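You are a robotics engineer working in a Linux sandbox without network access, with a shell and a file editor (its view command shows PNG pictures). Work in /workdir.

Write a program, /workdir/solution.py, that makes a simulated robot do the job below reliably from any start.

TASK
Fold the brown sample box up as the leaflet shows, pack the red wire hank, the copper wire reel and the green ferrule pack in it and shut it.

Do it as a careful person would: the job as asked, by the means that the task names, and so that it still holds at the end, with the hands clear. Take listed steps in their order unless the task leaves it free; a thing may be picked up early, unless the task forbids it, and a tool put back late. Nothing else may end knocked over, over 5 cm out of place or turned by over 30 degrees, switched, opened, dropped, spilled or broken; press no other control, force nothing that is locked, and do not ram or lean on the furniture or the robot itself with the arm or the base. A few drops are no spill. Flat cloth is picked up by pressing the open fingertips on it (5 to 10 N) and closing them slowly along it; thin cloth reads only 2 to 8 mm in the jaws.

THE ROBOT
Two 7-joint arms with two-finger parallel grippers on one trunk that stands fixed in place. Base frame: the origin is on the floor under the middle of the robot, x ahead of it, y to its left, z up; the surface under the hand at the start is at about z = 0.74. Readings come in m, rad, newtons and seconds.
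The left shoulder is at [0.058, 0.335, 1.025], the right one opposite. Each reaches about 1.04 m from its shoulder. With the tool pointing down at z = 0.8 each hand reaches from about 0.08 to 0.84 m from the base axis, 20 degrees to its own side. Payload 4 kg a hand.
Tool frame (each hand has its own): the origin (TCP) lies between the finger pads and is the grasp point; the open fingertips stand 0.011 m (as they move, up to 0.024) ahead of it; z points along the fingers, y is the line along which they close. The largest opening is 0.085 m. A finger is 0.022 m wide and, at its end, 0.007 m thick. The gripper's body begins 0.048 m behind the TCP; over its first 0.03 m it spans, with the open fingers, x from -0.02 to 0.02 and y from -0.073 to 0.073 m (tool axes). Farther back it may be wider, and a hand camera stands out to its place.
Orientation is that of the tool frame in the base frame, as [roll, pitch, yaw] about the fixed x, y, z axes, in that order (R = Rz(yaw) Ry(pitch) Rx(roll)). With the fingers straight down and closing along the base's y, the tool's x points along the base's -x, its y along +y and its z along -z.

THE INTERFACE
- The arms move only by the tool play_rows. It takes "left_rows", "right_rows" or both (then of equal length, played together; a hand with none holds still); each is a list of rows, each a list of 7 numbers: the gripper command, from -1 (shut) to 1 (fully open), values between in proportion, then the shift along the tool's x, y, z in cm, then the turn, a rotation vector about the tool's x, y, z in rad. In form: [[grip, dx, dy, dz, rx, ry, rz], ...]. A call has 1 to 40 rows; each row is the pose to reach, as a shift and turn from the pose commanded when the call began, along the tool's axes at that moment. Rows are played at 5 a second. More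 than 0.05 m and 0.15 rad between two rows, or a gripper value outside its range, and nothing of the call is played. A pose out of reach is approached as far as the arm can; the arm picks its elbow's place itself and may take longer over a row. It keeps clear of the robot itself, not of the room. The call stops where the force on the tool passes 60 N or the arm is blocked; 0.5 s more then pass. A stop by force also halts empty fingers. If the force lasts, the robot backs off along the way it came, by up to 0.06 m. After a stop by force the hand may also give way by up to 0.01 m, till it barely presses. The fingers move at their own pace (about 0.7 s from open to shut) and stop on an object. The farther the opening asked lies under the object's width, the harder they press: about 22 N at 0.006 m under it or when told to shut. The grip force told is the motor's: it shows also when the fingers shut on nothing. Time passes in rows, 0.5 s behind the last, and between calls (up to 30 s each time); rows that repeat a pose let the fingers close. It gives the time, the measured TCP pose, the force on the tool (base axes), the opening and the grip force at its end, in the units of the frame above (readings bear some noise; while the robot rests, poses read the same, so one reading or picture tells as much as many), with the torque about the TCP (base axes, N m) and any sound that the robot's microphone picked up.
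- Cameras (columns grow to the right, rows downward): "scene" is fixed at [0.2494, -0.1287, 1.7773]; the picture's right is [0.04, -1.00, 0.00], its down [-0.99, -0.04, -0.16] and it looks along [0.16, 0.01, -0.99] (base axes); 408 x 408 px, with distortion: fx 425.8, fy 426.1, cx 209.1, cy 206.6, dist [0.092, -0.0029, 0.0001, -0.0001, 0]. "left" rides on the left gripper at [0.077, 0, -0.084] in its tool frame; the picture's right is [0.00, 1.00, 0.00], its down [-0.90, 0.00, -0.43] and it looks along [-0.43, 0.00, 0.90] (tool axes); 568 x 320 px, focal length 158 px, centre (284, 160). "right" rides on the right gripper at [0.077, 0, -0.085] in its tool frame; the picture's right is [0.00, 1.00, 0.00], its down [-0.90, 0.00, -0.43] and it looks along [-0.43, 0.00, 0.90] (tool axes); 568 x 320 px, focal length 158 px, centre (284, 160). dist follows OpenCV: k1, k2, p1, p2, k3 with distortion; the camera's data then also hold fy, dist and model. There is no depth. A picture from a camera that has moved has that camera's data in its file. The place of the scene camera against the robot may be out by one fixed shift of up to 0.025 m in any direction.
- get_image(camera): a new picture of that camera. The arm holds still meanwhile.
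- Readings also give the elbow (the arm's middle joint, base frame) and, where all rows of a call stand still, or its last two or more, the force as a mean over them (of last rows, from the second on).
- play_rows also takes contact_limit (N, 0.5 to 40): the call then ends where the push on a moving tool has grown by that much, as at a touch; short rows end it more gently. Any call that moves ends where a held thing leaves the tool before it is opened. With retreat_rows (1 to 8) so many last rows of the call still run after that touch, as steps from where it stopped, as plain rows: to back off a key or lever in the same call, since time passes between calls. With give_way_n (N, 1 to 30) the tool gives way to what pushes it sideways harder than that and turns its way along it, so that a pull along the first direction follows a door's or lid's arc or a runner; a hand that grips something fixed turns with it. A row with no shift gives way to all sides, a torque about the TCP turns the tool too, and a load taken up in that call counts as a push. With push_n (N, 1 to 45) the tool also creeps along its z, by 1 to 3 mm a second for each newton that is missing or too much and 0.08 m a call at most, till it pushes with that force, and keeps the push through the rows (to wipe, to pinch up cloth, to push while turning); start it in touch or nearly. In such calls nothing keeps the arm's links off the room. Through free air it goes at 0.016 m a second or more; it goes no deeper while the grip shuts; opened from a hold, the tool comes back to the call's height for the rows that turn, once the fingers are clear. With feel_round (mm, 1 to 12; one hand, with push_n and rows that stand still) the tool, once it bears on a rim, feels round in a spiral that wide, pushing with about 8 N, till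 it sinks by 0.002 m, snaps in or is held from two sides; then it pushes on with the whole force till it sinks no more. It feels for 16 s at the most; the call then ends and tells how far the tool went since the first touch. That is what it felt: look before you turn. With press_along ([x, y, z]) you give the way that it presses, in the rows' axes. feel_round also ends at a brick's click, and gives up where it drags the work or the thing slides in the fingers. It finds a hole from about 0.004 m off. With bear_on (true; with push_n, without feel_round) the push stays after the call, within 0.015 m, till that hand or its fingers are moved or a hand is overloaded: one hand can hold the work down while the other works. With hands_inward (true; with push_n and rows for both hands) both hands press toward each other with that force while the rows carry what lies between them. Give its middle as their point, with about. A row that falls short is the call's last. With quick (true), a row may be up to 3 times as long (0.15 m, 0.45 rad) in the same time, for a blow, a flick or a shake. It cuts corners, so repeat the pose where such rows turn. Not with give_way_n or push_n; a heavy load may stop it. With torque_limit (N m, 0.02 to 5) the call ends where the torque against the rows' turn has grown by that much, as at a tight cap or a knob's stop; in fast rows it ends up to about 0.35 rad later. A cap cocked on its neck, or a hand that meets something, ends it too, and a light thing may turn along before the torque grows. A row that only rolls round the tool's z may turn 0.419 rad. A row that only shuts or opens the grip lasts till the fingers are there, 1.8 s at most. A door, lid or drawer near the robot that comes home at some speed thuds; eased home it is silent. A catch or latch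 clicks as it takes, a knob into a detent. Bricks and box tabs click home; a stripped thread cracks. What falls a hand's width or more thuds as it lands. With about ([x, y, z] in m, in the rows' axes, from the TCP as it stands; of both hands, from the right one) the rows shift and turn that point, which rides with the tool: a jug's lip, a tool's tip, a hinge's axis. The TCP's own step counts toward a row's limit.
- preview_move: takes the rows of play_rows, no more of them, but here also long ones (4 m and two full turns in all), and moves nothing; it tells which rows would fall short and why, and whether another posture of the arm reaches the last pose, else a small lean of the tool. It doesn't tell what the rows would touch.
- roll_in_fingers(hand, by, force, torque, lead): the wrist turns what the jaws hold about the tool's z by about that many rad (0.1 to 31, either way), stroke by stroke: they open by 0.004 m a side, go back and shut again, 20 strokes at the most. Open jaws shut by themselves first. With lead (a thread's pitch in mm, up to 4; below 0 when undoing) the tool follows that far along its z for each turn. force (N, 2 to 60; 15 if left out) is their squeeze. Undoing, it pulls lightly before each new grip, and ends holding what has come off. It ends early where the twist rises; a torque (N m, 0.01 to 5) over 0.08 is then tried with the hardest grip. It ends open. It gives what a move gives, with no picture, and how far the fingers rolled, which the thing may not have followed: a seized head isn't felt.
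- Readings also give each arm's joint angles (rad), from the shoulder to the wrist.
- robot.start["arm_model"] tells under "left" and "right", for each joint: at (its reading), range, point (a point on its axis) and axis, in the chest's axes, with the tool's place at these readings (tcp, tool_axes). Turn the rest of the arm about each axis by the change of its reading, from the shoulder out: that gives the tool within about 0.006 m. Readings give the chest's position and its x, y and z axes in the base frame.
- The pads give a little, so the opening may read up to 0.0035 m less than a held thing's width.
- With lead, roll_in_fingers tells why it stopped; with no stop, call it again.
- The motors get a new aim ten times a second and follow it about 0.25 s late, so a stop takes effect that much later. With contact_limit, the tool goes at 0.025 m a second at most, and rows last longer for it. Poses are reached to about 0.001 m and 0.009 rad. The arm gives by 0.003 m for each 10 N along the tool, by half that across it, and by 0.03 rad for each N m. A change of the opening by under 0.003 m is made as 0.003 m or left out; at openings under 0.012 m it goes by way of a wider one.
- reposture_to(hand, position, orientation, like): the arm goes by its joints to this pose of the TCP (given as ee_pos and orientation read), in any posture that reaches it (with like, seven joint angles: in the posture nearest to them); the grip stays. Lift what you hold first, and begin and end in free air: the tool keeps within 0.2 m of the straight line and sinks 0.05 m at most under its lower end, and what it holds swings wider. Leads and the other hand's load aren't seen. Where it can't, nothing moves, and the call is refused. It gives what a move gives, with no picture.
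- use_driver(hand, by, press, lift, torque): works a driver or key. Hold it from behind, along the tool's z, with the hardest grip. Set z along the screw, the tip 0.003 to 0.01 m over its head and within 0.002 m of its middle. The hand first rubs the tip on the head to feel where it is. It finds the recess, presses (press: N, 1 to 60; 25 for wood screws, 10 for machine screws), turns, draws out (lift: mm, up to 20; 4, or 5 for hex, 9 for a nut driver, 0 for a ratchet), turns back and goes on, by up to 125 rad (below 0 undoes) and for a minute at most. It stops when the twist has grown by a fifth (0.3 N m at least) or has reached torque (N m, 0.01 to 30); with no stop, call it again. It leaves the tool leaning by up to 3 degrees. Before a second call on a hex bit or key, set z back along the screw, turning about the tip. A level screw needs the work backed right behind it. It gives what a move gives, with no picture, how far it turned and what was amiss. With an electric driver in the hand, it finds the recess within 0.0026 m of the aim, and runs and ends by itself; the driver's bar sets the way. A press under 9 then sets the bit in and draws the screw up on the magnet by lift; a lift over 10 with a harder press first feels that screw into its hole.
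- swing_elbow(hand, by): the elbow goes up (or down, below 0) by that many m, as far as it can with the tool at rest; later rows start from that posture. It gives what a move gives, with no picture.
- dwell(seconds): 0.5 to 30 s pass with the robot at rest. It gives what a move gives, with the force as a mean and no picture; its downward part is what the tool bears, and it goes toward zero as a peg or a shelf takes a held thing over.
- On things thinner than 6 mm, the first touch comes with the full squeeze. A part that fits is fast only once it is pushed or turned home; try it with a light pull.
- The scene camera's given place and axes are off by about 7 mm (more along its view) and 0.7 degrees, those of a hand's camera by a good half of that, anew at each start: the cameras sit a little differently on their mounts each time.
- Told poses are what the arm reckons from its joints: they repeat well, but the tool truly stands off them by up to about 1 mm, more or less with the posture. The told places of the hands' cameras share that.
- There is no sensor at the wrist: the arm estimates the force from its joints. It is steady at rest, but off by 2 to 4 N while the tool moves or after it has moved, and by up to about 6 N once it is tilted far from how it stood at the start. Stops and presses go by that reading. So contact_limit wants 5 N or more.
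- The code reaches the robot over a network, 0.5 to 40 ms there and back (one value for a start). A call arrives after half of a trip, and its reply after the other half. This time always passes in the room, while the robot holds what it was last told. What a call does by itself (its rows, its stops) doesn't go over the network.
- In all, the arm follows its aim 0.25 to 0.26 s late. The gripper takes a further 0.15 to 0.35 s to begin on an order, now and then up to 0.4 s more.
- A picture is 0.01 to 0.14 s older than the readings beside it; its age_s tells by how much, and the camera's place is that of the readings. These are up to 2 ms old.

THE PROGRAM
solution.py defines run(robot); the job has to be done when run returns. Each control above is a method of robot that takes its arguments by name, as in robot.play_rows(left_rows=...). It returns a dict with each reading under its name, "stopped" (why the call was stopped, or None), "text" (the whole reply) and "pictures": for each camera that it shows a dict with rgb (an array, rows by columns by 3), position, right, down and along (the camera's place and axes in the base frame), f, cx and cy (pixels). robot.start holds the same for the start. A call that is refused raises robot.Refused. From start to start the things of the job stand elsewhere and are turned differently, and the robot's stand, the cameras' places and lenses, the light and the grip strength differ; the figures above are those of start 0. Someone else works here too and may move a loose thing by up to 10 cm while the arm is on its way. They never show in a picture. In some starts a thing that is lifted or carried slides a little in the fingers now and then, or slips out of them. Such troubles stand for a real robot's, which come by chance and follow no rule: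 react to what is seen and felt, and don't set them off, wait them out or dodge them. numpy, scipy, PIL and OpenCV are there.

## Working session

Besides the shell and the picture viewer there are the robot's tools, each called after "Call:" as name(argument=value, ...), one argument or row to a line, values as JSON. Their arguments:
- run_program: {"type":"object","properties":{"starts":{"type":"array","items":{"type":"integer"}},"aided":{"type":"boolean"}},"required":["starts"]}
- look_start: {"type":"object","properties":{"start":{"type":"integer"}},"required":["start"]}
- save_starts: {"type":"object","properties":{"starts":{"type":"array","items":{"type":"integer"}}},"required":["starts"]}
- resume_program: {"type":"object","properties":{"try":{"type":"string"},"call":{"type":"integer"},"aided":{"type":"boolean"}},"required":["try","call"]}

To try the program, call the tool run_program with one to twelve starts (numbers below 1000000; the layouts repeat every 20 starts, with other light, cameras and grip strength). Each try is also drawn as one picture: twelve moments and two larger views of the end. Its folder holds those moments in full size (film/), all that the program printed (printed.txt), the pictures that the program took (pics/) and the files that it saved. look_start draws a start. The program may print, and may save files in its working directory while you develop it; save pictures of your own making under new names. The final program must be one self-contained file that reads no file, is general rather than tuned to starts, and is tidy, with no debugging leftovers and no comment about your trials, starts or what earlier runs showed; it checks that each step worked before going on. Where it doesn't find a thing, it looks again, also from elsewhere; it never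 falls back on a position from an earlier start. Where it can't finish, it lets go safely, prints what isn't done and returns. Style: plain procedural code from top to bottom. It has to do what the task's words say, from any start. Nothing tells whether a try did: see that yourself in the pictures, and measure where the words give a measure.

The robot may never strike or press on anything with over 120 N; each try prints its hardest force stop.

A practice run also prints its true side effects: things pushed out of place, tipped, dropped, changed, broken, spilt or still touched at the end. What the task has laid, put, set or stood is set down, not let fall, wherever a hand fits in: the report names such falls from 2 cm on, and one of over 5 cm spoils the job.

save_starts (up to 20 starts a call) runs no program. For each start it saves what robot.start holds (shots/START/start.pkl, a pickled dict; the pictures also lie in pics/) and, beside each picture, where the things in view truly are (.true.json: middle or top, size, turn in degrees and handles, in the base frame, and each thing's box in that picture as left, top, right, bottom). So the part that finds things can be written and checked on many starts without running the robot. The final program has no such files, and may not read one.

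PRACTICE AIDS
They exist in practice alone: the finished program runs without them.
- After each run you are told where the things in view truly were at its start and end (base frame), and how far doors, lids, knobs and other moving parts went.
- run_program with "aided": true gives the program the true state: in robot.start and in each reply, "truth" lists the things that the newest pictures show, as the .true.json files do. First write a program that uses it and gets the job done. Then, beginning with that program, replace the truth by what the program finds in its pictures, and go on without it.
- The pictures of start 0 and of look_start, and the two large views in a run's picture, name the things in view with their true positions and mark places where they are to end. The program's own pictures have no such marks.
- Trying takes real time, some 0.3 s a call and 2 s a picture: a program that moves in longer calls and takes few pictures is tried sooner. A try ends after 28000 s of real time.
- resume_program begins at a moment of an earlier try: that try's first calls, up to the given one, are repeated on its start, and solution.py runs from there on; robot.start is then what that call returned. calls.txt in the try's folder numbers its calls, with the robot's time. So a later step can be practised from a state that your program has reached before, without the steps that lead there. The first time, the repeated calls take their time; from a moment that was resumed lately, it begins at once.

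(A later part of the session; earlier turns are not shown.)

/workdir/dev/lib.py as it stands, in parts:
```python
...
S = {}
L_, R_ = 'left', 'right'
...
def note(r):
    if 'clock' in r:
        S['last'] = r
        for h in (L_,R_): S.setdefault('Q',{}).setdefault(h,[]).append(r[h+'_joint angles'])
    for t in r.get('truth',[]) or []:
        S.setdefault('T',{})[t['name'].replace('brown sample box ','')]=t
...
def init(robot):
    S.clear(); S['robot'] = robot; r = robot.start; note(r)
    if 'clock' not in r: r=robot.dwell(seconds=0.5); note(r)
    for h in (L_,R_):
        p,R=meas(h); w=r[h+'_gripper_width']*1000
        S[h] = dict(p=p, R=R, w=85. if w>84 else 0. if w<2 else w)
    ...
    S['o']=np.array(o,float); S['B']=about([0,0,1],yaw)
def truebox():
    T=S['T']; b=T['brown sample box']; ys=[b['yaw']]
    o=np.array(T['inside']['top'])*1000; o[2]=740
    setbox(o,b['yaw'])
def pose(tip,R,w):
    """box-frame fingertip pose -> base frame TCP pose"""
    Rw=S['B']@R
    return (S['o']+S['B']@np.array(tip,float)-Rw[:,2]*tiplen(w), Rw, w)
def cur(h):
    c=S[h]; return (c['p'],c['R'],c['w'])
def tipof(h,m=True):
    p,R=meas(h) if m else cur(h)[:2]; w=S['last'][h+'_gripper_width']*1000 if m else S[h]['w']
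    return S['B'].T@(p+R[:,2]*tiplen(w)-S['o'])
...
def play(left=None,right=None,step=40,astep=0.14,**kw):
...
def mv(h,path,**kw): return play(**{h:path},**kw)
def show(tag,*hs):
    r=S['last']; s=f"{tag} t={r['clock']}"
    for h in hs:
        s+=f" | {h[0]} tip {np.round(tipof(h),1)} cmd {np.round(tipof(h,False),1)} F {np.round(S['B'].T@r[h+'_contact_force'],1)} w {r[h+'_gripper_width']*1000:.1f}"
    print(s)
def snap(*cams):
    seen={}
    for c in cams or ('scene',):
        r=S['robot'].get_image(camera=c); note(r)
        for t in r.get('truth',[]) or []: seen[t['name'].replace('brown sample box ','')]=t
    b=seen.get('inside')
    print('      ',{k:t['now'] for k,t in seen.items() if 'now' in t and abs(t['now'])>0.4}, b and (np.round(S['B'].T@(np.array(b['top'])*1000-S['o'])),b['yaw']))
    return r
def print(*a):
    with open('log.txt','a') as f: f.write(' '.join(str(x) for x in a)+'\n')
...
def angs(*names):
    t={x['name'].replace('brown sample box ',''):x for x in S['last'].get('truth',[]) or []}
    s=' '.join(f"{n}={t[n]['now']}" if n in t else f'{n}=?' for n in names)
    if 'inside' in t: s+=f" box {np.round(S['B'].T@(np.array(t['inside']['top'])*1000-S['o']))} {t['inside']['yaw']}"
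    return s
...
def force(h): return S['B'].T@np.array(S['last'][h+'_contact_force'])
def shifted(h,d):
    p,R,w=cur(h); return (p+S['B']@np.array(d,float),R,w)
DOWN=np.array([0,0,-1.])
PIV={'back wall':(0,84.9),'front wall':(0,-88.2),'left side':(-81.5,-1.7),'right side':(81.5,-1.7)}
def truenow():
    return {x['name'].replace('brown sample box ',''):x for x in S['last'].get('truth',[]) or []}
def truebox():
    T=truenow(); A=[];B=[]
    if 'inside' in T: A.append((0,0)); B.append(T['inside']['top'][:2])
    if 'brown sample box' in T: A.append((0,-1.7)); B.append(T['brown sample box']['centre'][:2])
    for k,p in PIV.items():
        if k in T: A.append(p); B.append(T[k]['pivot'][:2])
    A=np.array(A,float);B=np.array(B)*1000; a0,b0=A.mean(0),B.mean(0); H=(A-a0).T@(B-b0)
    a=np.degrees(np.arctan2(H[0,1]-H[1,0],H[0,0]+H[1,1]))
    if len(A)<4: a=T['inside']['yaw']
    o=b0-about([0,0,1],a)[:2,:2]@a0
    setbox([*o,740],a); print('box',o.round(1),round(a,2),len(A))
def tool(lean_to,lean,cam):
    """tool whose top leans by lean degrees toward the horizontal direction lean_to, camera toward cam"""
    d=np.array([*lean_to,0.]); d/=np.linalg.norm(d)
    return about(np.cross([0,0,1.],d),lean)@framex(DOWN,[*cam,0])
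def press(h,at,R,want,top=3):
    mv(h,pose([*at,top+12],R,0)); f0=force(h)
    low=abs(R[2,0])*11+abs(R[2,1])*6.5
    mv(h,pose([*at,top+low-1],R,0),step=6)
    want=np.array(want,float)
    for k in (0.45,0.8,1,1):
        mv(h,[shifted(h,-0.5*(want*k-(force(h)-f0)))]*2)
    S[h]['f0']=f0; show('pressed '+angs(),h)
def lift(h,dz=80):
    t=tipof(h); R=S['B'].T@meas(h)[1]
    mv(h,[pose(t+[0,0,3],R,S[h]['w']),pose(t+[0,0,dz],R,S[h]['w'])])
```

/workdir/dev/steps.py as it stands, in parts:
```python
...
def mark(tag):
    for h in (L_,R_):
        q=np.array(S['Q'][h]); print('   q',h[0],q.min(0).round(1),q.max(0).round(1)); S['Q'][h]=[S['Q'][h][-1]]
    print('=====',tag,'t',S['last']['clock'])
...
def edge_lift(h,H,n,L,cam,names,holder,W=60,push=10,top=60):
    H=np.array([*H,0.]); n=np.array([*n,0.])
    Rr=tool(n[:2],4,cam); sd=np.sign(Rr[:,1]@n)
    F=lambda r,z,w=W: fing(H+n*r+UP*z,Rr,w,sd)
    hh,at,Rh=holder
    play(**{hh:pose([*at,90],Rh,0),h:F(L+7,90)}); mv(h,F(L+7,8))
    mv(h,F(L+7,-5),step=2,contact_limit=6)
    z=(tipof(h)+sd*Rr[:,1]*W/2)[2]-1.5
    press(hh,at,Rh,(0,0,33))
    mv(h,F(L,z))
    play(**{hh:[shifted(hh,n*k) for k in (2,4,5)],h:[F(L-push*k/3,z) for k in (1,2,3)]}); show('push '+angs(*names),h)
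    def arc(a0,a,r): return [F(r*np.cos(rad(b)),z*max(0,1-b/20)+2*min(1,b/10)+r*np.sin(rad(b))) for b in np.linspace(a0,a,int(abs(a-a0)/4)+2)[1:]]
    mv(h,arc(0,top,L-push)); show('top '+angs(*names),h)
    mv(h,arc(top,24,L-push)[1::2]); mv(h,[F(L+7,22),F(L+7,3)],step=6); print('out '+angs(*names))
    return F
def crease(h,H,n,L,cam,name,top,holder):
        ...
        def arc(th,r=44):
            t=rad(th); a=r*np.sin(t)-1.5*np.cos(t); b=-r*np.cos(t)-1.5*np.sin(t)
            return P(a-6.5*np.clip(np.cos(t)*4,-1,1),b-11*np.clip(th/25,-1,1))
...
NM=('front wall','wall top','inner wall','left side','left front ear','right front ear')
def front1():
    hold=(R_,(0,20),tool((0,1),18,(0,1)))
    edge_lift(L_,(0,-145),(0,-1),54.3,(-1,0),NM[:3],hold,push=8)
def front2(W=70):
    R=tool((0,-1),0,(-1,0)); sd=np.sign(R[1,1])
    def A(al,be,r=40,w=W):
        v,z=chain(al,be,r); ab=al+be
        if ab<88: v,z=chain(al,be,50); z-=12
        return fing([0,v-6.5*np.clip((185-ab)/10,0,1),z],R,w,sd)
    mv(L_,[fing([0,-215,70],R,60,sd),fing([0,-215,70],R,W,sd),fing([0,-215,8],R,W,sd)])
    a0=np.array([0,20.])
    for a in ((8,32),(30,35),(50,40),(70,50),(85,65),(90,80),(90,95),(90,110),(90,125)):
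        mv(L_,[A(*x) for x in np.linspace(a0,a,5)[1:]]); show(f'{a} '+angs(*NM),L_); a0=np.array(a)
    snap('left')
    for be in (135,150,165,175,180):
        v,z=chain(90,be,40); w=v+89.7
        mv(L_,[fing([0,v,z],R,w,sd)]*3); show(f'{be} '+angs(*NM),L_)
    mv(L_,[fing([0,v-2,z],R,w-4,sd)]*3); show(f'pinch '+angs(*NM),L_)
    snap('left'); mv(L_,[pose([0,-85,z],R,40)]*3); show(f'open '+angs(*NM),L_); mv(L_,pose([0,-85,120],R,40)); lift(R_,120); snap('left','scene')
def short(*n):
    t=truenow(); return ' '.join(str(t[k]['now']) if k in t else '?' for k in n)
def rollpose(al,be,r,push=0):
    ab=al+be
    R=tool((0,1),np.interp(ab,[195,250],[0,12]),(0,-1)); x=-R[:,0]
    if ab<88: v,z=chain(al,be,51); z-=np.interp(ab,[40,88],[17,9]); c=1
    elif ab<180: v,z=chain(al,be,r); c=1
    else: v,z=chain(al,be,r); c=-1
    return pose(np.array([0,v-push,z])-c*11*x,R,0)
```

```bash
cd /workdir; ./lg
```

```text
/workdir/runs/026_start2
box [425.6 -62.2] 177.62 6
 TEXT ['stopped in row 2 (Rhand): the force on the tool passed its limit at 60 N (the readings are from after the stop); the commanded pose is now the me']
pressed box [-1. 2. 3.] 178.0 t=221.6 | r tip [ 0. 111.9 4.8] cmd [ 4.4 113.3 -9.7] F [ 3.2 -1.1 33.4] w 0.0
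(89, 98, 44) 90.6 61.7 32.1 89.1 92.9 92.8 [-0.7 -1.2 1. ] [ -0.4 -30.4 55.7]
(90, 110, 46) 90.5 74.8 31.9 89.1 92.9 92.8 [-0.1 -1.3 1.3] [ -0.2 -28.8 44.8]
(90, 120, 47) 90.3 85.2 31.9 89.1 92.9 92.8 [-0.7 0.2 0.5] [ -0.2 -30.6 35.8]
(90, 130, 47) 89.3 96.5 31.4 90.2 91.5 92.0 [-1.3 1.6 0.6] [ -0.3 -35. 28. ]
(90, 140, 47) 89.2 97.4 41.4 90.2 91.0 91.2 [-0.2 3.1 1.5] [ -0.3 -40.6 21.4]
(90, 150, 47) 89.2 97.4 51.6 90.2 90.6 90.8 [-1.2 2.6 0.7] [ -0.3 -45.9 15.3]
(90, 158, 47) 89.1 97.2 61.2 90.2 90.2 90.3 [-2.5 3.3 0.3] [ -0.3 -52.3 11.8]
 q l [ 0.4 0.7 -0.1 1.5 -0.3 0.5 -2.2] [ 1.1 0.9 0.4 2. 0. 1. -0.5]
 q r [ 0.2 0.5 -0.1 2. -0.7 0.3 -1.5] [ 0.4 0.7 0.1 2.1 -0.6 0.6 -1.1]
===== rolled t 235.9
0 88.9 97.1 62.5 90.2 89.7 89.8 [-3.1 5.4 -0.1] [ -0.2 -53.4 11.3] [ 2.4 -2.8 32.9] box [-1. 2. 3.] 178.0
1 88.9 97.0 62.8 90.2 89.6 89.6 [-2.9 8.3 -0.6] [ -0.3 -53.6 11.3] [ 1.3 -7.2 32.2] box [-1. 2. 3.] 178.0
2 88.9 96.5 63.4 90.2 89.6 89.6 [-3.7 12.3 -2.9] [ -0.2 -53.6 11.7] [ 1.2 -9.5 32. ] box [-1. 2. 3.] 178.0
3 88.9 96.2 63.9 90.2 89.6 89.6 [-4.1 13.6 -3.6] [ 0. -54.2 12.3] [ 1. -12. 31.6] box [-1. 2. 3.] 178.0
4 88.9 95.7 64.6 90.2 89.6 89.6 [-4.2 16.1 -3.4] [ 0. -54.4 12.3] [ 0.7 -14.6 31.4] box [-1. 2. 3.] 178.0
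5 88.8 90.1 72.4 90.1 89.5 89.6 [-2.9 16.8 -2.7] [ 0.4 -56. 12.8] [ 0.6 -16.8 30.6] box [-1. 2. 3.] 178.0
6 88.8 83.1 82.9 90.1 89.5 89.6 [-2.6 17.3 -2.1] [ 0.3 -58.5 13.7] [ -0.3 -17.7 30.3] box [-1. 2. 3.] 178.0
7 89.0 76.0 94.0 90.1 89.6 89.6 [-2.4 16.8 -2.5] [ 0.5 -61.6 13.9] [ 0.5 -17.6 30.8] box [-1. 2. 3.] 178.0
8 89.5 70.3 104.6 90.1 89.6 89.6 [-2.1 14.2 -2.8] [ 0.3 -65.1 14. ] [ 1.3 -17.3 30.2] box [-1. 2. 3.] 178.0
9 90.0 70.3 109.7 90.1 89.6 89.6 [-2.3 13.7 -3.1] [ 0.1 -68.6 13.6] [ 0.6 -16.7 30.6] box [-1. 1. 3.] 178.0
10 89.9 70.9 109.2 90.1 89.6 89.6 [-2.8 16.9 -3.5] [ 0.3 -68.5 14.3] [ 0.6 -17.8 31.4] box [-1. 1. 3.] 178.0
11 89.9 71.3 108.9 90.1 89.6 89.6 [-2.8 19.9 -3.6] [ 0.1 -68.7 14.8] [ 0.4 -17.9 31. ] box [-1. 1. 4.] 178.0
12 89.9 71.5 108.6 90.1 89.6 89.6 [-3.2 23.2 -4.4] [ 0.4 -68.8 15.2] [ 0.6 -18.7 31.8] box [-1. 1. 4.] 178.0
13 89.9 71.7 108.5 90.1 89.6 89.6 [-1.6 26. -4.6] [ 1. -68.8 15.8] [ 0.6 -19.4 31.1] box [-1. 1. 4.] 178.0
14 89.9 71.8 108.3 90.1 89.6 89.6 [-0.7 29.2 -5.2] [ 1.6 -69.2 16.5] [ 0.4 -18.6 31.4] box [-0. 1. 5.] 178.0
15 89.9 72.0 108.2 90.1 89.6 89.6 [ 0.1 28.6 -4.7] [ 2.1 -72.2 16.7] [ 0.4 -18.1 30.8] box [-0. -2. 6.] 178.0
16 89.9 72.0 108.1 90.1 89.6 89.6 [-0.1 30.9 -4.9] [ 1.9 -72.5 16.8] [ 0.3 -21.1 31.1] box [-0. -2. 6.] 178.0
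17 89.9 72.1 108.1 90.1 89.6 89.6 [-0.6 33.7 -5.3] [ 2.5 -72.7 17.9] [ 0.2 -23.6 30.5] box [-0. -3. 7.] 178.0
18 89.9 72.1 108.1 90.1 89.6 89.6 [-0.1 37. -5.3] [ 2.3 -72.8 18.2] [ -0.8 -27.2 29.9] box [-0. -3. 7.] 178.0
19 89.9 72.1 108.1 90.1 89.6 89.6 [-1.2 40.3 -6.4] [ 2.3 -72.6 18.9] [ -1.1 -29.4 29.5] box [-0. -3. 7.] 178.0
 {'iw': 108.1, 'fw': 89.9, 'wt': 72.1, 'bw': -2.6, 'Rfe': 89.6, 'Lfe': 89.6, 'Rbe': 94.5, 'Lbe': 90.6, 'lid': 3.5, 'Rside': 90.7, 'Lside': 90.1} (array([-0., -3., 7.]), 178.0)
 TEXT ['stopped in row 5 (Rhand): the force on the tool passed its limit at 60 N (the readings are from after the stop); the commanded pose is now the me']
fw=89.8 wt=69.7 iw=108.5 Lside=90.1 Lfe=89.6 Rfe=89.6 box [ -4. -66. 4.] 177.0
 {'wt': 69.7, 'iw': 108.5, 'Rside': 90.7, 'fw': 89.8, 'Rfe': 89.6, 'Lside': 90.1, 'Lfe': 89.6, 'Rbe': 92.9, 'Lbe': 89.1, 'lid': 2.1, 'bw': -1.9, 'Lwing': 1.2} (array([ -4., -66., 4.]), 177.0)
114 235.9 s play_rows
```

```bash
cd /workdir; sed -n '96,112p;130,140p' runs/026_start2/calls.txt | cut -c1-200; ls runs/026_start2; ./pv s=1.3
```

```text
96 211.3 s play_rows
97 213.4 s play_rows
98 214.8 s play_rows
99 215.9 s play_rows
100 217.1 s play_rows
101 217.8 s play_rows
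102 218.8 s play_rows
103 219.7 s play_rows
104 220.7 s play_rows
105 221.6 s play_rows
106 225.7 s play_rows
107 228.9 s play_rows
108 230.0 s play_rows
109 231.2 s play_rows
110 232.1 s play_rows
111 233.1 s play_rows
112 234.0 s play_rows
130 250.9 s play_rows
131 251.9 s play_rows
132 252.8 s play_rows
133 253.7 s play_rows
134 254.7 s play_rows
135 254.7 s get_image
136 256.4 s play_rows
137 257.7 s play_rows
138 257.8 s get_image
calls.txt
film
film.png
log.txt
pics
printed.txt
solution.py
/workdir/runs/026_start2 ['168_left.png', '171_left.png']
```

View /workdir/runs/026_start2/film.png

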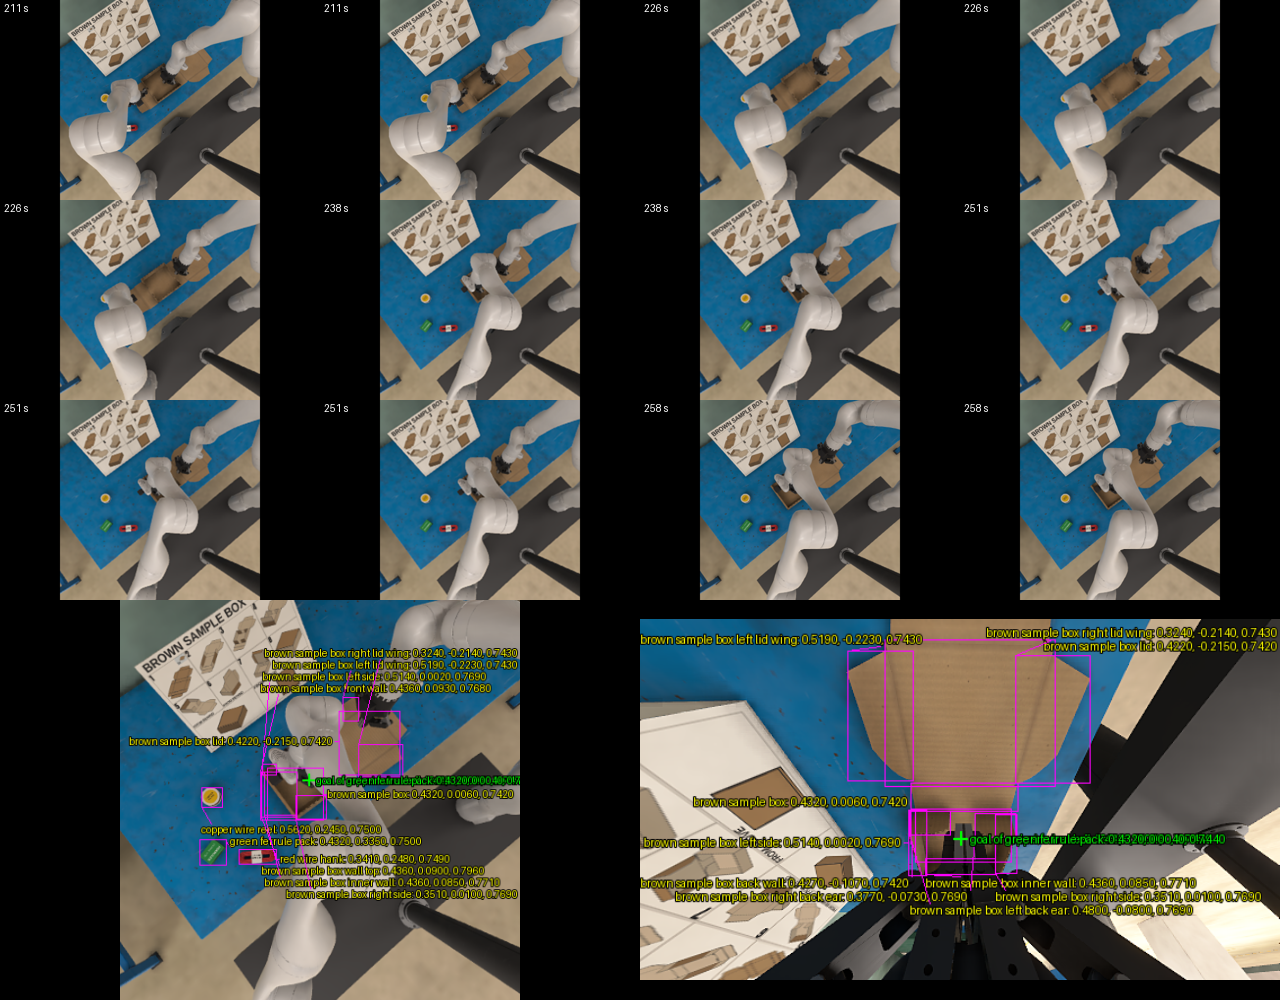

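```bash
cd /workdir; cat > dev/e10.py <<'EOF'
def run(robot):
    init(robot); truebox()
    t=tipof(L_); R=S['B'].T@cur(L_)[1]; R0=tool((0,-1),0,(0,-1))
    print(t)
    mv(L_,[pose(t+[0,15,0],R,0),pose(t+[0,20,20],R,0),pose(t+[0,20,65],R,0),pose([0,-85,75],R0,0),pose([0,-85,64],R0,0)],step=15); show(angs(*NM),L_,R_)
    for z in (60,58,56,54,52,50,48,46,44):
        r=mv(L_,[pose([0,-85,z],R0,0)]*2); print(z,short(*NM),force(L_).round(1),tipof(L_).round(1))
    print(r['text'])
    mv(L_,pose([0,-85,110],R0,0),step=15); print(angs(*NM)); lift(R_,120); snap('left')
EOF
cat dev/lib.py dev/steps.py dev/e10.py > solution.py
```

```text
(no output)
```

Call:
resume_program(
  try="runs/026_start2",
  call=124,
  aided=true,
)

```text
start 2: the program ran to its end; ended at 259 s after 13 calls; force stops 1, the hardest at 60 N; side effects: none; picture: runs/027_start2/film.png
truly, at the start (base frame, m): brown sample box middle [0.397, -0.123, 0.741], turned 167.0 degrees; red wire hank middle [0.341, 0.248, 0.749], turned -125.0 degrees; brown sample box inside top [0.396, -0.125, 0.743], turned 167.0 degrees; copper wire reel middle [0.562, 0.245, 0.75], turned -82.0 degrees; green ferrule pack middle [0.432, 0.335, 0.75], turned 104.0 degrees; brown sample box left side middle [0.502, -0.147, 0.741], turned to -0.0 degrees (shut 90.0, open 0.0); brown sample box front wall middle [0.422, -0.013, 0.741], turned to -0.0 degrees (shut 90.0, open 0.0); brown sample box left front ear middle [0.527, -0.038, 0.741], turned to -0.0 degrees (shut 90.0, open 0.0); brown sample box wall top middle [0.428, 0.016, 0.741], turned to -0.0 degrees (shut 90.0, open 0.0); brown sample box inner wall middle [0.435, 0.045, 0.741], turned to -0.0 degrees (shut 90.0,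 open 0.0); brown sample box right side middle [0.291, -0.099, 0.741], turned to -0.0 degrees (shut 90.0, open 0.0); brown sample box back wall middle [0.371, -0.234, 0.741], turned to -0.0 degrees (shut 90.0, open 0.0); brown sample box right front ear middle [0.316, 0.011, 0.741], turned to -0.0 degrees (shut 90.0, open 0.0); brown sample box left back ear middle [0.477, -0.257, 0.741], turned to 0.0 degrees (shut 90.0, open 0.0); brown sample box right back ear middle [0.266, -0.209, 0.741], turned to 0.0 degrees (shut 90.0, open 0.0); leaflet middle [0.767, -0.045, 0.873], turned -90.0 degrees
truly, at the end (base frame, m): brown sample box middle [0.427, -0.07, 0.741], turned 177.0 degrees; red wire hank middle [0.341, 0.248, 0.749], turned -125.0 degrees; brown sample box inside top [0.427, -0.072, 0.743], turned 177.0 degrees; copper wire reel middle [0.562, 0.245, 0.75], turned -82.0 degrees; green ferrule pack middle [0.432, 0.335, 0.75], turned 104.0 degrees; brown sample box wall top middle [0.431, 0.013, 0.795], turned to 82.6 degrees (shut 90.0, open 0.0); brown sample box front wall middle [0.431, 0.016, 0.768], turned to 89.5 degrees (shut 90.0, open 0.0); brown sample box inner wall middle [0.431, 0.009, 0.769], turned to 96.6 degrees (shut 90.0, open 0.0); brown sample box right back ear middle [0.371, -0.149, 0.768], turned to 94.4 degrees (shut 90.0, open 0.0); brown sample box left back ear middle [0.475, -0.156, 0.768], turned to 90.5 degrees (shut 90.0, open 0.0); brown sample box back wall middle [0.421, -0.183, 0.742], turned to 0.0 degrees (shut 90.0, open 0.0); brown sample box lid middle [0.416, -0.291, 0.742], turned to -0.0 degrees (shut 90.0, open 0.0); brown sample box left side middle [0.508, -0.074, 0.768], turned to 90.1 degrees (shut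 90.0, open 0.0); brown sample box right side middle [0.346, -0.066, 0.768], turned to 90.7 degrees (shut 90.0, open 0.0); brown sample box right lid wing middle [0.318, -0.29, 0.742], turned to 0.3 degrees (shut 90.0, open 0.0); brown sample box left lid wing middle [0.513, -0.3, 0.742], turned to 0.1 degrees (shut 90.0, open 0.0)
truly, parts that move: brown sample box left side turns from 90 (shut) to 0 (open) degrees: -0 at the start, -0 to 90.2 on the way, 90.1 at the end; brown sample box front wall turns from 90 (shut) to 0 (open) degrees: -0 at the start, -0 to 90.6 on the way, 89.5 at the end; brown sample box left front ear turns from 90 (shut) to 0 (open) degrees: -0 at the start, -0 to 93 on the way, 89.6 at the end; brown sample box wall top turns from 90 (shut) to 0 (open) degrees: -0 at the start, -0 to 97.4 on the way, 82.6 at the end; brown sample box inner wall turns from 90 (shut) to 0 (open) degrees: -0 at the start, -0 to 109.7 on the way, 96.6 at the end; brown sample box right side turns from 90 (shut) to 0 (open) degrees: -0 at the start, -0 to 90.8 on the way, 90.7 at the end; brown sample box back wall turns from 90 (shut) to 0 (open) degrees: -0 at the start, -0.1 to 0.2 on the way, 0 at the end; brown sample box right front ear turns from 90 (shut) to 0 (open) degrees: -0 at the start, -0 to 92.8 on the way, 89.6 at the end
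```

```bash
cd /workdir; ./lg
```

```text
/workdir/runs/027_start2
box [427.1 -63.2] 177.61 6
[ 1.72545693 -69.69507401 13.18334538]
fw=89.6 wt=79.0 iw=100.0 Lside=90.1 Lfe=89.6 Rfe=89.6 box [-0. 3. 3.] 178.0 t=247.8 | l tip [ -0.5 -93.7 65. ] cmd [ 0. -85. 64.] F [ 0.8 0. -2. ] w 0.0 | r tip [ 1.8 118.9 5. ] cmd [ 1.9 116.7 4.8] F [ 1.2 -13. 31.8] w 0.0
60 89.6 79.3 99.8 90.1 89.6 89.6 [-0.2 -0. -1.9] [ -0.8 -93.4 60.8]
58 89.6 79.6 99.5 90.1 89.6 89.6 [-0. 0.3 -1.6] [ -0.6 -93.7 58.7]
56 89.6 79.8 99.3 90.1 89.6 89.6 [ 0. -0.1 -1.7] [ -0.6 -93.8 56.3]
 TEXT ['heard: click, click']
54 89.6 80.6 98.6 90.1 89.6 89.6 [ 0.7 -0.8 1.6] [ -0.9 -93.5 56.1]
52 89.6 80.6 98.6 90.1 89.6 89.6 [ 2. -1.5 5.4] [ -0.9 -93.4 55.9]
50 90.3 80.6 98.6 90.1 89.8 89.8 [ 2.6 -1.8 8.6] [ -1.1 -92.6 55.7]
48 90.5 80.6 98.6 90.1 90.0 90.0 [ 3. -2.8 11. ] [ -1.1 -92.3 55.6]
46 90.5 80.6 98.6 90.1 90.0 90.0 [ 3.5 -2. 14.1] [ -1.2 -92.3 55.5]
44 90.5 82.4 96.8 90.1 90.0 90.0 [ 4.5 -2.4 17.7] [ -1.2 -92.1 55.3]
clock: 256.3
left_ee_pos: [0.4321, 0.0286, 0.8195]
left_orientation: [3.14, -0.007, 1.536]
left_contact_force: [-4.4, 2.6, 17.7]
left_torque: [-0.1, 0.02, 0.12]
left_gripper_width: 0.0
left_grasp_force: 30.2
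left_joint angles: [0.909, 0.686, 0.353, 1.709, -0.298, 0.805, -1.957]
left_elbow: [0.229, 0.1219, 1.3489]
right_ee_pos: [0.4198, -0.1888, 0.7683]
right_orientation: [-3.126, 0.276, -1.597]
right_contact_force: [-0.4, 12.8, 31.3]
right_torque: [-0.01, -0.1, -0.05]
right_gripper_width: 0.0
right_grasp_force: 29.6
right_joint angles: [0.099, 0.646, -0.075, 2.155, -0.698, 0.351, -1.1]
right_elbow: [0.3118, -0.3099, 1.3608]
Ljoints allow a turn about the tool's z of: [6.109, -1.745]
chest position: [-0.0008, 0.0005, 1.0248]
chest axes: [[1.0, 0.0, 0.0008], [0.0, 1.0, -0.0005], [-0.0008, 0.0005, 1.0]]
stops so far: 1, the hardest at 60 N
fw=89.5 wt=82.6 iw=96.6 Lside=? Lfe=89.6 Rfe=89.6 box [-0. 3. 3.] 177.0
 {'wt': 82.6, 'fw': 89.5, 'iw': 96.6, 'Lfe': 89.6, 'Rfe': 89.6, 'Rbe': 94.4, 'Lbe': 90.5, 'Lside': 90.1, 'Rside': 90.7} (array([-0., 9., 3.]), 177.0)
```

```bash
cd /workdir; python3 - <<'EOF'
s=open('dev/steps.py').read()
i=s.index('def front2('); j=s.index('def short(')
s=s[:i]+s[j:]
s+='''
def front2():
    Rh=tool((0,1),15,(0,1))
    lift(R_,90); mv(R_,pose([0,112,90],Rh,0)); press(R_,(0,112),Rh,(0,0,33))
    R=tool((0,-1),0,(0,-1))
    mv(L_,[pose([0,-240,70],S['B'].T@cur(L_)[1],60),pose([0,-220,70],R,0),pose([0,-220,70],R,0),pose([0,-220,4],R,0)])
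    mv(L_,[rollpose(*a) for a in ((0,23,0),(2,32,0),(6,38,0),(12,44,0),(20,48,0),(30,52,0),(42,55,42),(54,58,42),(64,60,42),(70,64,44),(76,72,46),(82,82,52),(86,92,58))])
    mv(L_,[rollpose(*a) for a in ((89,98,44),(90,110,46),(90,120,47),(90,130,47),(90,140,47),(90,150,47),(90,158,47))],step=10); print(short(*NM),force(L_).round(1),tipof(L_).round(1))
    play(left=[shifted(L_,[0,-2.5*k,0.3*k]) for k in range(1,12)],right=[shifted(R_,[0,min(1.5*k,10),0]) for k in range(1,12)]); print(short(*NM),force(L_).round(1),tipof(L_).round(1),force(R_).round(1),angs())
    t=tipof(L_); Rl=S['B'].T@cur(L_)[1]
    play(left=[pose(t+[0,15,0],Rl,0)],right=[shifted(R_,[0,-10,0])],step=6)
    mv(L_,[pose(t+[0,20,20],Rl,0),pose(t+[0,20,65],Rl,0),pose([0,-74,75],R,0),pose([0,-74,62],R,0)],step=15); print(short(*NM))
    mv(L_,[pose([0,-74,48],R,0)]*2,step=2); print(short(*NM),force(L_).round(1),tipof(L_).round(1))
    mv(L_,pose([0,-74,110],R,0),step=15); lift(R_,120); snap('left')
def wings(top=165):
    hold=(R_,(0,276),tool((0,1),30,(0,1)))
    for s,nm in ((1,'right lid wing'),(-1,'left lid wing')):
        crease(L_,(s*77,213),(s,0),45,(0,-1),nm,top,hold); snap('left'); truebox()
def flap(top=115):
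    hold=(L_,(0,175),tool((0,-1),18,(0,-1)))
    crease(R_,(0,301.1),(0,1),45,(-1,0),'lid flap',top,hold); snap('right'); truebox()
'''
open('dev/steps.py','w').write(s)
s=open('dev/lib.py').read()
s=s.replace("PIV={'back wall':(0,84.9),","PIV={'back wall':(0,84.9),")
s=s.replace("    A=np.array(A,float);B=np.array(B)*1000;","    if len(A)<4:\n        note(S['robot'].get_image(camera='scene'))\n        if not again: return truebox(True)\n    A=np.array(A,float);B=np.array(B)*1000;").replace("def truebox():\n    T=truenow()","def truebox(again=False):\n    T=truenow()")
open('dev/lib.py','w').write(s)
EOF
cat > dev/e11.py <<'EOF'
def run(robot):
    init(robot); truebox()
    front1(); front2(); truebox(); mark('front')
    wings(); mark('wings')
    flap(); mark('flap')
EOF
cat dev/lib.py dev/steps.py dev/e11.py > solution.py
```

```text
(no output)
```

Call:
resume_program(
  try="runs/023_start2",
  call=82,
  aided=true,
)

```text
start 2: the program ran to its end; ended at 352 s after 89 calls; force stops 0; side effects: none; picture: runs/028_start2/film.png
truly, at the start (base frame, m): brown sample box middle [0.397, -0.123, 0.741], turned 167.0 degrees; red wire hank middle [0.341, 0.248, 0.749], turned -125.0 degrees; brown sample box inside top [0.396, -0.125, 0.743], turned 167.0 degrees; copper wire reel middle [0.562, 0.245, 0.75], turned -82.0 degrees; green ferrule pack middle [0.432, 0.335, 0.75], turned 104.0 degrees; brown sample box left side middle [0.502, -0.147, 0.741], turned to -0.0 degrees (shut 90.0, open 0.0); brown sample box front wall middle [0.422, -0.013, 0.741], turned to -0.0 degrees (shut 90.0, open 0.0); brown sample box left front ear middle [0.527, -0.038, 0.741], turned to -0.0 degrees (shut 90.0, open 0.0); brown sample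 box wall top middle [0.428, 0.016, 0.741], turned to -0.0 degrees (shut 90.0, open 0.0); brown sample box inner wall middle [0.435, 0.045, 0.741], turned to -0.0 degrees (shut 90.0, open 0.0); brown sample box right side middle [0.291, -0.099, 0.741], turned to -0.0 degrees (shut 90.0, open 0.0); brown sample box back wall middle [0.371, -0.234, 0.741], turned to -0.0 degrees (shut 90.0, open 0.0); brown sample box right front ear middle [0.316, 0.011, 0.741], turned to -0.0 degrees (shut 90.0, open 0.0); brown sample box left back ear middle [0.477, -0.257, 0.741], turned to 0.0 degrees (shut 90.0, open 0.0); brown sample box right back ear middle [0.266, -0.209, 0.741], turned to 0.0 degrees (shut 90.0, open 0.0); leaflet middle [0.767, -0.045, 0.873], turned -90.0 degrees
truly, at the end (base frame, m): brown sample box middle [0.424, -0.06, 0.742], turned 177.0 degrees; red wire hank middle [0.341, 0.248, 0.749], turned -125.0 degrees; brown sample box inside top [0.424, -0.062, 0.743], turned 177.0 degrees; copper wire reel middle [0.562, 0.245, 0.75], turned -82.0 degrees; green ferrule pack middle [0.432, 0.335, 0.75], turned 104.0 degrees; brown sample box lid flap middle [0.409, -0.371, 0.762], turned to 66.4 degrees (shut 90.0, open 0.0); brown sample box lid middle [0.413, -0.281, 0.741], turned to 0.1 degrees (shut 90.0, open 0.0); brown sample box back wall middle [0.418, -0.173, 0.742], turned to -0.1 degrees (shut 90.0, open 0.0); brown sample box left back ear middle [0.472, -0.146, 0.768], turned to 90.5 degrees (shut 90.0, open 0.0); brown sample box right back ear middle [0.368, -0.139, 0.768], turned to 94.4 degrees (shut 90.0, open 0.0); brown sample box right lid wing middle [0.315, -0.28, 0.742], turned to 0.5 degrees (shut 90.0, open 0.0); brown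 sample box left lid wing middle [0.51, -0.289, 0.742], turned to 0.4 degrees (shut 90.0, open 0.0); brown sample box right side middle [0.343, -0.056, 0.768], turned to 90.6 degrees (shut 90.0, open 0.0); brown sample box left side middle [0.505, -0.064, 0.768], turned to 90.2 degrees (shut 90.0, open 0.0); brown sample box right front ear middle [0.376, 0.024, 0.768], turned to 92.7 degrees (shut 90.0, open 0.0); brown sample box left front ear middle [0.48, 0.019, 0.768], turned to 92.9 degrees (shut 90.0, open 0.0)
truly, parts that move: brown sample box left side turns from 90 (shut) to 0 (open) degrees: -0 at the start, -0 to 155.1 on the way, 90.2 at the end; brown sample box front wall turns from 90 (shut) to 0 (open) degrees: -0 at the start, -0.1 to 90.5 on the way, 47.8 at the end; brown sample box left front ear turns from 90 (shut) to 0 (open) degrees: -0 at the start, -58.9 to 157.3 on the way, 92.9 at the end; brown sample box wall top turns from 90 (shut) to 0 (open) degrees: -0 at the start, -0 to 98.1 on the way, 53 at the end; brown sample box inner wall turns from 90 (shut) to 0 (open) degrees: -0 at the start, -0 to 102.2 on the way, 55.1 at the end; brown sample box right side turns from 90 (shut) to 0 (open) degrees: -0 at the start, -0 to 157.1 on the way, 90.6 at the end; brown sample box back wall turns from 90 (shut) to 0 (open) degrees: -0 at the start, -0.1 to 0.2 on the way, -0.1 at the end; brown sample box right front ear turns from 90 (shut) to 0 (open) degrees: -0 at the start, -65.8 to 156.8 on the way, 92.7 at the end
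```

```bash
cd /workdir; ./lg; ./pv s=1
```

```text
/workdir/runs/028_start2
box [425.6 -62.2] 177.62 6
pressed box [-0. -0. 3.] 178.0 t=203.9 | r tip [ 0.1 20.6 5.4] cmd [ 4.6 22.5 -9.6] F [ 3.2 -0.5 31.7] w 0.0
push fw=-0.0 wt=0.8 iw=-0.0 box [-0. -0. 3.] 178.0 t=205.8 | l tip [ 0.1 -167.2 2. ] cmd [ -0. -161.4 0.3] F [-1.1 -9.7 3.8] w 62.0
top fw=-0.1 wt=38.2 iw=17.3 box [-0. -0. 3.] 178.0 t=209.5 | l tip [ 0.3 -143.9 46.8] cmd [ -0. -138.2 44.2] F [ 0.2 -8.7 5. ] w 62.0
out fw=0.3 wt=15.6 iw=4.5 box [-0. -0. 3.] 178.0
pressed box [ 1. -0. 3.] 178.0 t=221.3 | r tip [ -0.1 112.3 4.5] cmd [ 3.7 112.2 -9.4] F [ 2.1 1.3 32.2] w 0.0
90.5 98.1 55.7 90.4 92.1 92.2 [-2.4 2.6 0.5] [ 0.6 -50.1 12.7]
89.3 71.6 101.8 90.4 89.6 89.6 [-2.3 17.6 -1.6] [ 1.3 -67.4 16.4] [ -0.6 -15.1 29.3] box [ 1. -2. 3.] 177.0
48.1 56.8 59.2 90.4 89.3 89.5
47.7 54.8 67.3 90.3 93.1 92.9 [ 3.2 -3. 16.4] [ 0.4 -74.2 56.7]
 {'iw': 55.2, 'wt': 53.0, 'fw': 47.8, 'Lfe': 93.0, 'Rfe': 92.8, 'Lbe': 90.6, 'Rbe': 94.5, 'Lside': 90.3, 'Rside': 90.6} (array([ 1., -1., 3.]), 177.0)
box [424.8 -60.7] 177.29 6
 q l [ 0.4 0.5 -0.2 1.5 -0.4 0.5 -2.2] [ 1.1 0.9 0.4 2. 0. 1. -0.5]
 q r [ 0.1 0.4 -0.1 1.7 -0.7 0.3 -1.6] [ 0.4 0.7 0.2 2.2 -0.5 0.8 -1.1]
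===== front t 243.4
pressed box [-0. 0. 3.] 177.0 t=256.7 | r tip [ 0.2 275.9 7.5] cmd [ 3.6 276.3 -7.4] F [-0. -1.4 33.2] w 0.0
push Rwing=0.1 box [-0. 0. 3.] 177.0 t=258.6 | l tip [ 90.5 213.6 2.2] cmd [ 82.1 213. 0.2] F [ 7.8 -2. 0.1] w 61.6
top Rwing=0.2 box [-0. 0. 3.] 177.0 t=262.3 | l tip [ 64.9 212.3 36.7] cmd [ 64.6 213. 34.4] F [-0.6 -0.8 -1.2] w 60.4
out Rwing=0.2 box [-0. 0. 3.] 177.0
held Rwing=0.2 box [-0. 0. 3.] 177.0 t=279.1 | l tip [ 18.8 212. 14.9] cmd [ 18.5 213. 12.8] F [-0.1 0.1 -1.1] w 60.4
end Rwing=0.2 box [1. 0. 3.] 177.0
 {'Rbe': 94.4, 'Lbe': 90.6, 'Rside': 90.6, 'Lside': 90.3, 'Rfe': 92.8, 'iw': 55.1} (array([1., 0., 3.]), 177.0)
box [423.8 -61.5] 177.29 5
 TEXT ['Lhand out of reach, approached as far as the arm can: row 4 (row 4: joint 4 at its end (1 is at the shoulder); short by 0.029 m and 0.017 rad)']
 TEXT ['Lhand out of reach, approached as far as the arm can: row 1 (row 1: joint 4 at its end (1 is at the shoulder); short by 0.025 m and 0.017 rad)']
 TEXT ['Lhand out of reach, approached as far as the arm can: row 10 (row 10: joint 4 at its end (1 is at the shoulder); short by 0.003 m and 0.017 rad)']
pressed box [-0. -0. 3.] 177.0 t=295.3 | r tip [ 0.2 276.3 7.2] cmd [ 2.3 275.4 -7.3] F [ 1.3 -0.3 33.9] w 0.0
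 TEXT ['Lhand out of reach, approached as far as the arm can: row 1 (row 1: joint 4 at its end (1 is at the shoulder); short by 0.019 m and 0.035 rad)']
 TEXT ['Lhand out of reach, approached as far as the arm can: row 1 (row 1: joint 4 at its end (1 is at the shoulder); short by 0.036 m and 0.052 rad)']
push Lwing=0.2 box [-0. -0. 3.] 177.0 t=297.4 | l tip [-54.5 207.1 74.6] cmd [-54.5 207.1 74.5] F [ 0. -0.3 -2. ] w 60.4
 TEXT ['Lhand out of reach, approached as far as the arm can: row 1 (row 1: joint 4 at its end (1 is at the shoulder); short by 0.03 m and 0.052 rad)']
top Lwing=0.2 box [-0. -0. 3.] 177.0 t=298.8 | l tip [-55.6 207.1 73.4] cmd [-55.6 207.1 73.3] F [-0.7 0.3 -1.5] w 60.4
 TEXT ['Lhand out of reach, approached as far as the arm can: row 1 (row 1: joint 4 at its end (1 is at the shoulder); short by 0.017 m and 0.017 rad)']
 TEXT ['Lhand out of reach, approached as far as the arm can: row 2 (row 2: joint 4 at its end (1 is at the shoulder); short by 0.007 m and 0.017 rad)']
out Lwing=0.2 box [-0. -0. 3.] 177.0
 TEXT ['Lhand out of reach, approached as far as the arm can: row 1 (row 1: joint 4 at its end (1 is at the shoulder); short by 0.021 m and 0.017 rad)']
held Lwing=0.2 box [-0. -0. 3.] 177.0 t=311.5 | l tip [-62.2 205. 54.3] cmd [-62.2 205. 54.1] F [ 0.4 -0.7 -0.4] w 60.4
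 TEXT ['Lhand out of reach, approached as far as the arm can: row 6 (row 6: joint 4 at its end (1 is at the shoulder); short by 0.006 m and 0.0 rad)']
end Lwing=0.2 box [-0. -0. 3.] 177.0
 {'Lbe': 90.5, 'Rbe': 94.4, 'Lside': 90.3, 'Rside': 90.6, 'Lfe': 92.9, 'Rfe': 92.8} (array([-0., -0., 3.]), 177.0)
box [423.8 -61.5] 177.29 5
 q l [ 1. 0.6 0.4 0. -0.7 0.9 -2.6] [ 1.4 1.4 0.6 1.6 -0.3 1.8 -2. ]
 q r [-0.5 0.4 0. 2. -0.8 0.7 -1.4] [ 0.3 0.7 0.2 2.1 -0.5 0.9 -0.4]
===== wings t 314.6
pressed box [-0. 1. 3.] 177.0 t=325.9 | l tip [ 0.7 175.8 5.5] cmd [ 6. 170.6 -19.7] F [ 2.4 -5.2 29.9] w 0.0
push flap=0.2 box [-0. 1. 3.] 177.0 t=327.8 | r tip [ -0.4 314.7 1.7] cmd [ 0. 306.2 0.1] F [ 0.7 18.5 5.9] w 62.4
top flap=56.7 box [-0. 1. 3.] 177.0 t=331.5 | r tip [ -0.4 294.5 38.9] cmd [ -0. 288.7 34.4] F [ 4. 11.5 12.2] w 62.0
out flap=24.3 box [-0. 1. 3.] 177.0
held flap=113.9 box [-0. 1. 3.] 177.0 t=348.3 | r tip [ 0.6 259.7 31.7] cmd [ -0. 259.9 31.4] F [ 0.4 2. -2.1] w 60.4
end flap=66.4 box [-0. 1. 3.] 177.0
 {'flap': 66.4, 'Lbe': 90.5, 'Rbe': 94.4, 'Rwing': 0.5, 'Rside': 90.6, 'Lside': 90.2, 'Rfe': 92.7, 'Lfe': 92.9} (array([-0., 1., 3.]), 177.0)
box [423.8 -61.9] 177.29 5
 q l [ 1. 0.9 0.5 0. -0.9 0.8 -2.5] [ 1.2 1.4 0.6 1.3 -0.7 1.7 -1.8]
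 q r [-0.4 0.4 -0.1 2.1 -0.7 0.4 -0.6] [-0.1 0.6 0.1 2.2 -0.1 0.9 0.3]
===== flap t 352.3
114 243.4 s get_image
152 314.6 s get_image
171 352.3 s get_image
/workdir/runs/028_start2 ['145_left.png', '167_left.png', '188_left.png', '209_right.png']
```

```bash
cd /workdir; python3 - <<'EOF'
s=open('dev/steps.py').read()
old=s[s.index("    mv(h,F(L,z))\n"):s.index("    def arc(a0,a,r)")]
new='''    mv(h,F(L+2,z)); f0=force(h)@n
    play(**{hh:[shifted(hh,n*k) for k in (2,4,5)],h:[F(L-7*k/3,z) for k in (1,2,3,3)]}); f=force(h)@n-f0
    push=float(np.clip(7*16/max(f,5),7,16))
    play(**{hh:[shifted(hh,n*2)]*2,h:[F(L-push,z)]*2}); show(f'push {f0:.1f} {f:.1f} {push:.1f} '+angs(*names),h)
'''
s=s.replace(old,new)
old=s[s.index("    play(left=[shifted(L_,[0,-2.5*k,0.3*k])"):s.index("    t=tipof(L_); Rl=")]
new='''    f0=force(L_)[1]; fr=force(R_)[1]; back=0
    for k in range(12):
        f=force(L_)[1]-f0
        if f>22: break
        d=np.clip((max(f,0)+5)/1.7-back,0,4); back+=d
        play(left=[shifted(L_,[0,-2.5*k,0.3*k]) for k in (1,2,2)],right=[shifted(R_,[0,d*k/2,0]) for k in (1,2,2)]); print(short(*NM),force(L_).round(1),tipof(L_).round(1),force(R_).round(1),angs())
'''
s=s.replace(old,new).replace("right=[shifted(R_,[0,-10,0])],step=6)","right=[shifted(R_,[0,-back,0])],step=6)")
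old=s[s.index("def wings("):s.index("def flap(")]
new='''def wings(top=165):
    hold=(L_,(0,170),tool((0,-1),20,(0,-1)))
    for s,nm in ((1,'right lid wing'),(-1,'left lid wing')):
        crease(R_,(s*77,250),(s,0),45,(0,1),nm,top,hold); snap('right'); truebox()
'''
s=s.replace(old,new)
open('dev/steps.py','w').write(s)
EOF
cat dev/lib.py dev/steps.py dev/e11.py > solution.py
```

```text
(no output)
```

Call:
resume_program(
  try="runs/023_start2",
  call=82,
  aided=true,
)

```text
start 2: the program ran to its end; ended at 379 s after 104 calls; force stops 0; side effects: none; picture: runs/029_start2/film.png
truly, at the start (base frame, m): brown sample box middle [0.397, -0.123, 0.741], turned 167.0 degrees; red wire hank middle [0.341, 0.248, 0.749], turned -125.0 degrees; brown sample box inside top [0.396, -0.125, 0.743], turned 167.0 degrees; copper wire reel middle [0.562, 0.245, 0.75], turned -82.0 degrees; green ferrule pack middle [0.432, 0.335, 0.75], turned 104.0 degrees; brown sample box left side middle [0.502, -0.147, 0.741], turned to -0.0 degrees (shut 90.0, open 0.0); brown sample box front wall middle [0.422, -0.013, 0.741], turned to -0.0 degrees (shut 90.0, open 0.0); brown sample box left front ear middle [0.527, -0.038, 0.741], turned to -0.0 degrees (shut 90.0, open 0.0); brown sample box wall top middle [0.428, 0.016, 0.741], turned to -0.0 degrees (shut 90.0, open 0.0); brown sample box inner wall middle [0.435, 0.045, 0.741], turned to -0.0 degrees (shut 90.0, open 0.0); brown sample box right side middle [0.291, -0.099, 0.741], turned to -0.0 degrees (shut 90.0, open 0.0); brown sample box back wall middle [0.371, -0.234, 0.741], turned to -0.0 degrees (shut 90.0, open 0.0); brown sample box right front ear middle [0.316, 0.011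, 0.741], turned to -0.0 degrees (shut 90.0, open 0.0); brown sample box left back ear middle [0.477, -0.257, 0.741], turned to 0.0 degrees (shut 90.0, open 0.0); brown sample box right back ear middle [0.266, -0.209, 0.741], turned to 0.0 degrees (shut 90.0, open 0.0); leaflet middle [0.767, -0.045, 0.873], turned -90.0 degrees
truly, at the end (base frame, m): brown sample box middle [0.428, -0.063, 0.742], turned 176.0 degrees; red wire hank middle [0.341, 0.248, 0.749], turned -125.0 degrees; brown sample box inside top [0.428, -0.065, 0.743], turned 176.0 degrees; copper wire reel middle [0.562, 0.245, 0.75], turned -82.0 degrees; green ferrule pack middle [0.432, 0.335, 0.75], turned 104.0 degrees; brown sample box lid flap middle [0.407, -0.374, 0.762], turned to 65.8 degrees (shut 90.0, open 0.0); brown sample box lid middle [0.413, -0.284, 0.741], turned to 0.1 degrees (shut 90.0, open 0.0); brown sample box back wall middle [0.42, -0.176, 0.742], turned to -0.1 degrees (shut 90.0, open 0.0); brown sample box left lid wing middle [0.489, -0.292, 0.762], turned to 92.5 degrees (shut 90.0, open 0.0); brown sample box left back ear middle [0.475, -0.149, 0.769], turned to 90.5 degrees (shut 90.0, open 0.0); brown sample box right back ear middle [0.371, -0.14, 0.768], turned to 94.4 degrees (shut 90.0, open 0.0); brown sample box right lid wing middle [0.316, -0.281, 0.742], turned to 0.4 degrees (shut 90.0, open 0.0); brown sample box right side middle [0.347, -0.058, 0.768], turned to 90.7 degrees (shut 90.0, open 0.0); brown sample box left side middle [0.51, -0.068, 0.768], turned to 89.0 degrees (shut 90.0, open 0.0); brown sample box left front ear middle [0.486, 0.015, 0.769], turned to 92.8 degrees (shut 90.0, open 0.0); brown sample box right front ear middle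 [0.382, 0.022, 0.768], turned to 92.6 degrees (shut 90.0, open 0.0)
truly, parts that move: brown sample box left side turns from 90 (shut) to 0 (open) degrees: -0 at the start, -0 to 89.1 on the way, 89 at the end; brown sample box front wall turns from 90 (shut) to 0 (open) degrees: -0 at the start, -0.2 to 90.6 on the way, 35 at the end; brown sample box left front ear turns from 90 (shut) to 0 (open) degrees: -0 at the start, -0 to 93 on the way, 92.8 at the end; brown sample box wall top turns from 90 (shut) to 0 (open) degrees: -0 at the start, -0 to 17 on the way, 2.7 at the end; brown sample box inner wall turns from 90 (shut) to 0 (open) degrees: -0 at the start, -0 to 69.5 on the way, 50 at the end; brown sample box right side turns from 90 (shut) to 0 (open) degrees: -0 at the start, -0 to 90.8 on the way, 90.7 at the end; brown sample box back wall turns from 90 (shut) to 0 (open) degrees: -0 at the start, -0.2 to 0.2 on the way, -0.1 at the end; brown sample box right front ear turns from 90 (shut) to 0 (open) degrees: -0 at the start, -0 to 92.8 on the way, 92.6 at the end
```

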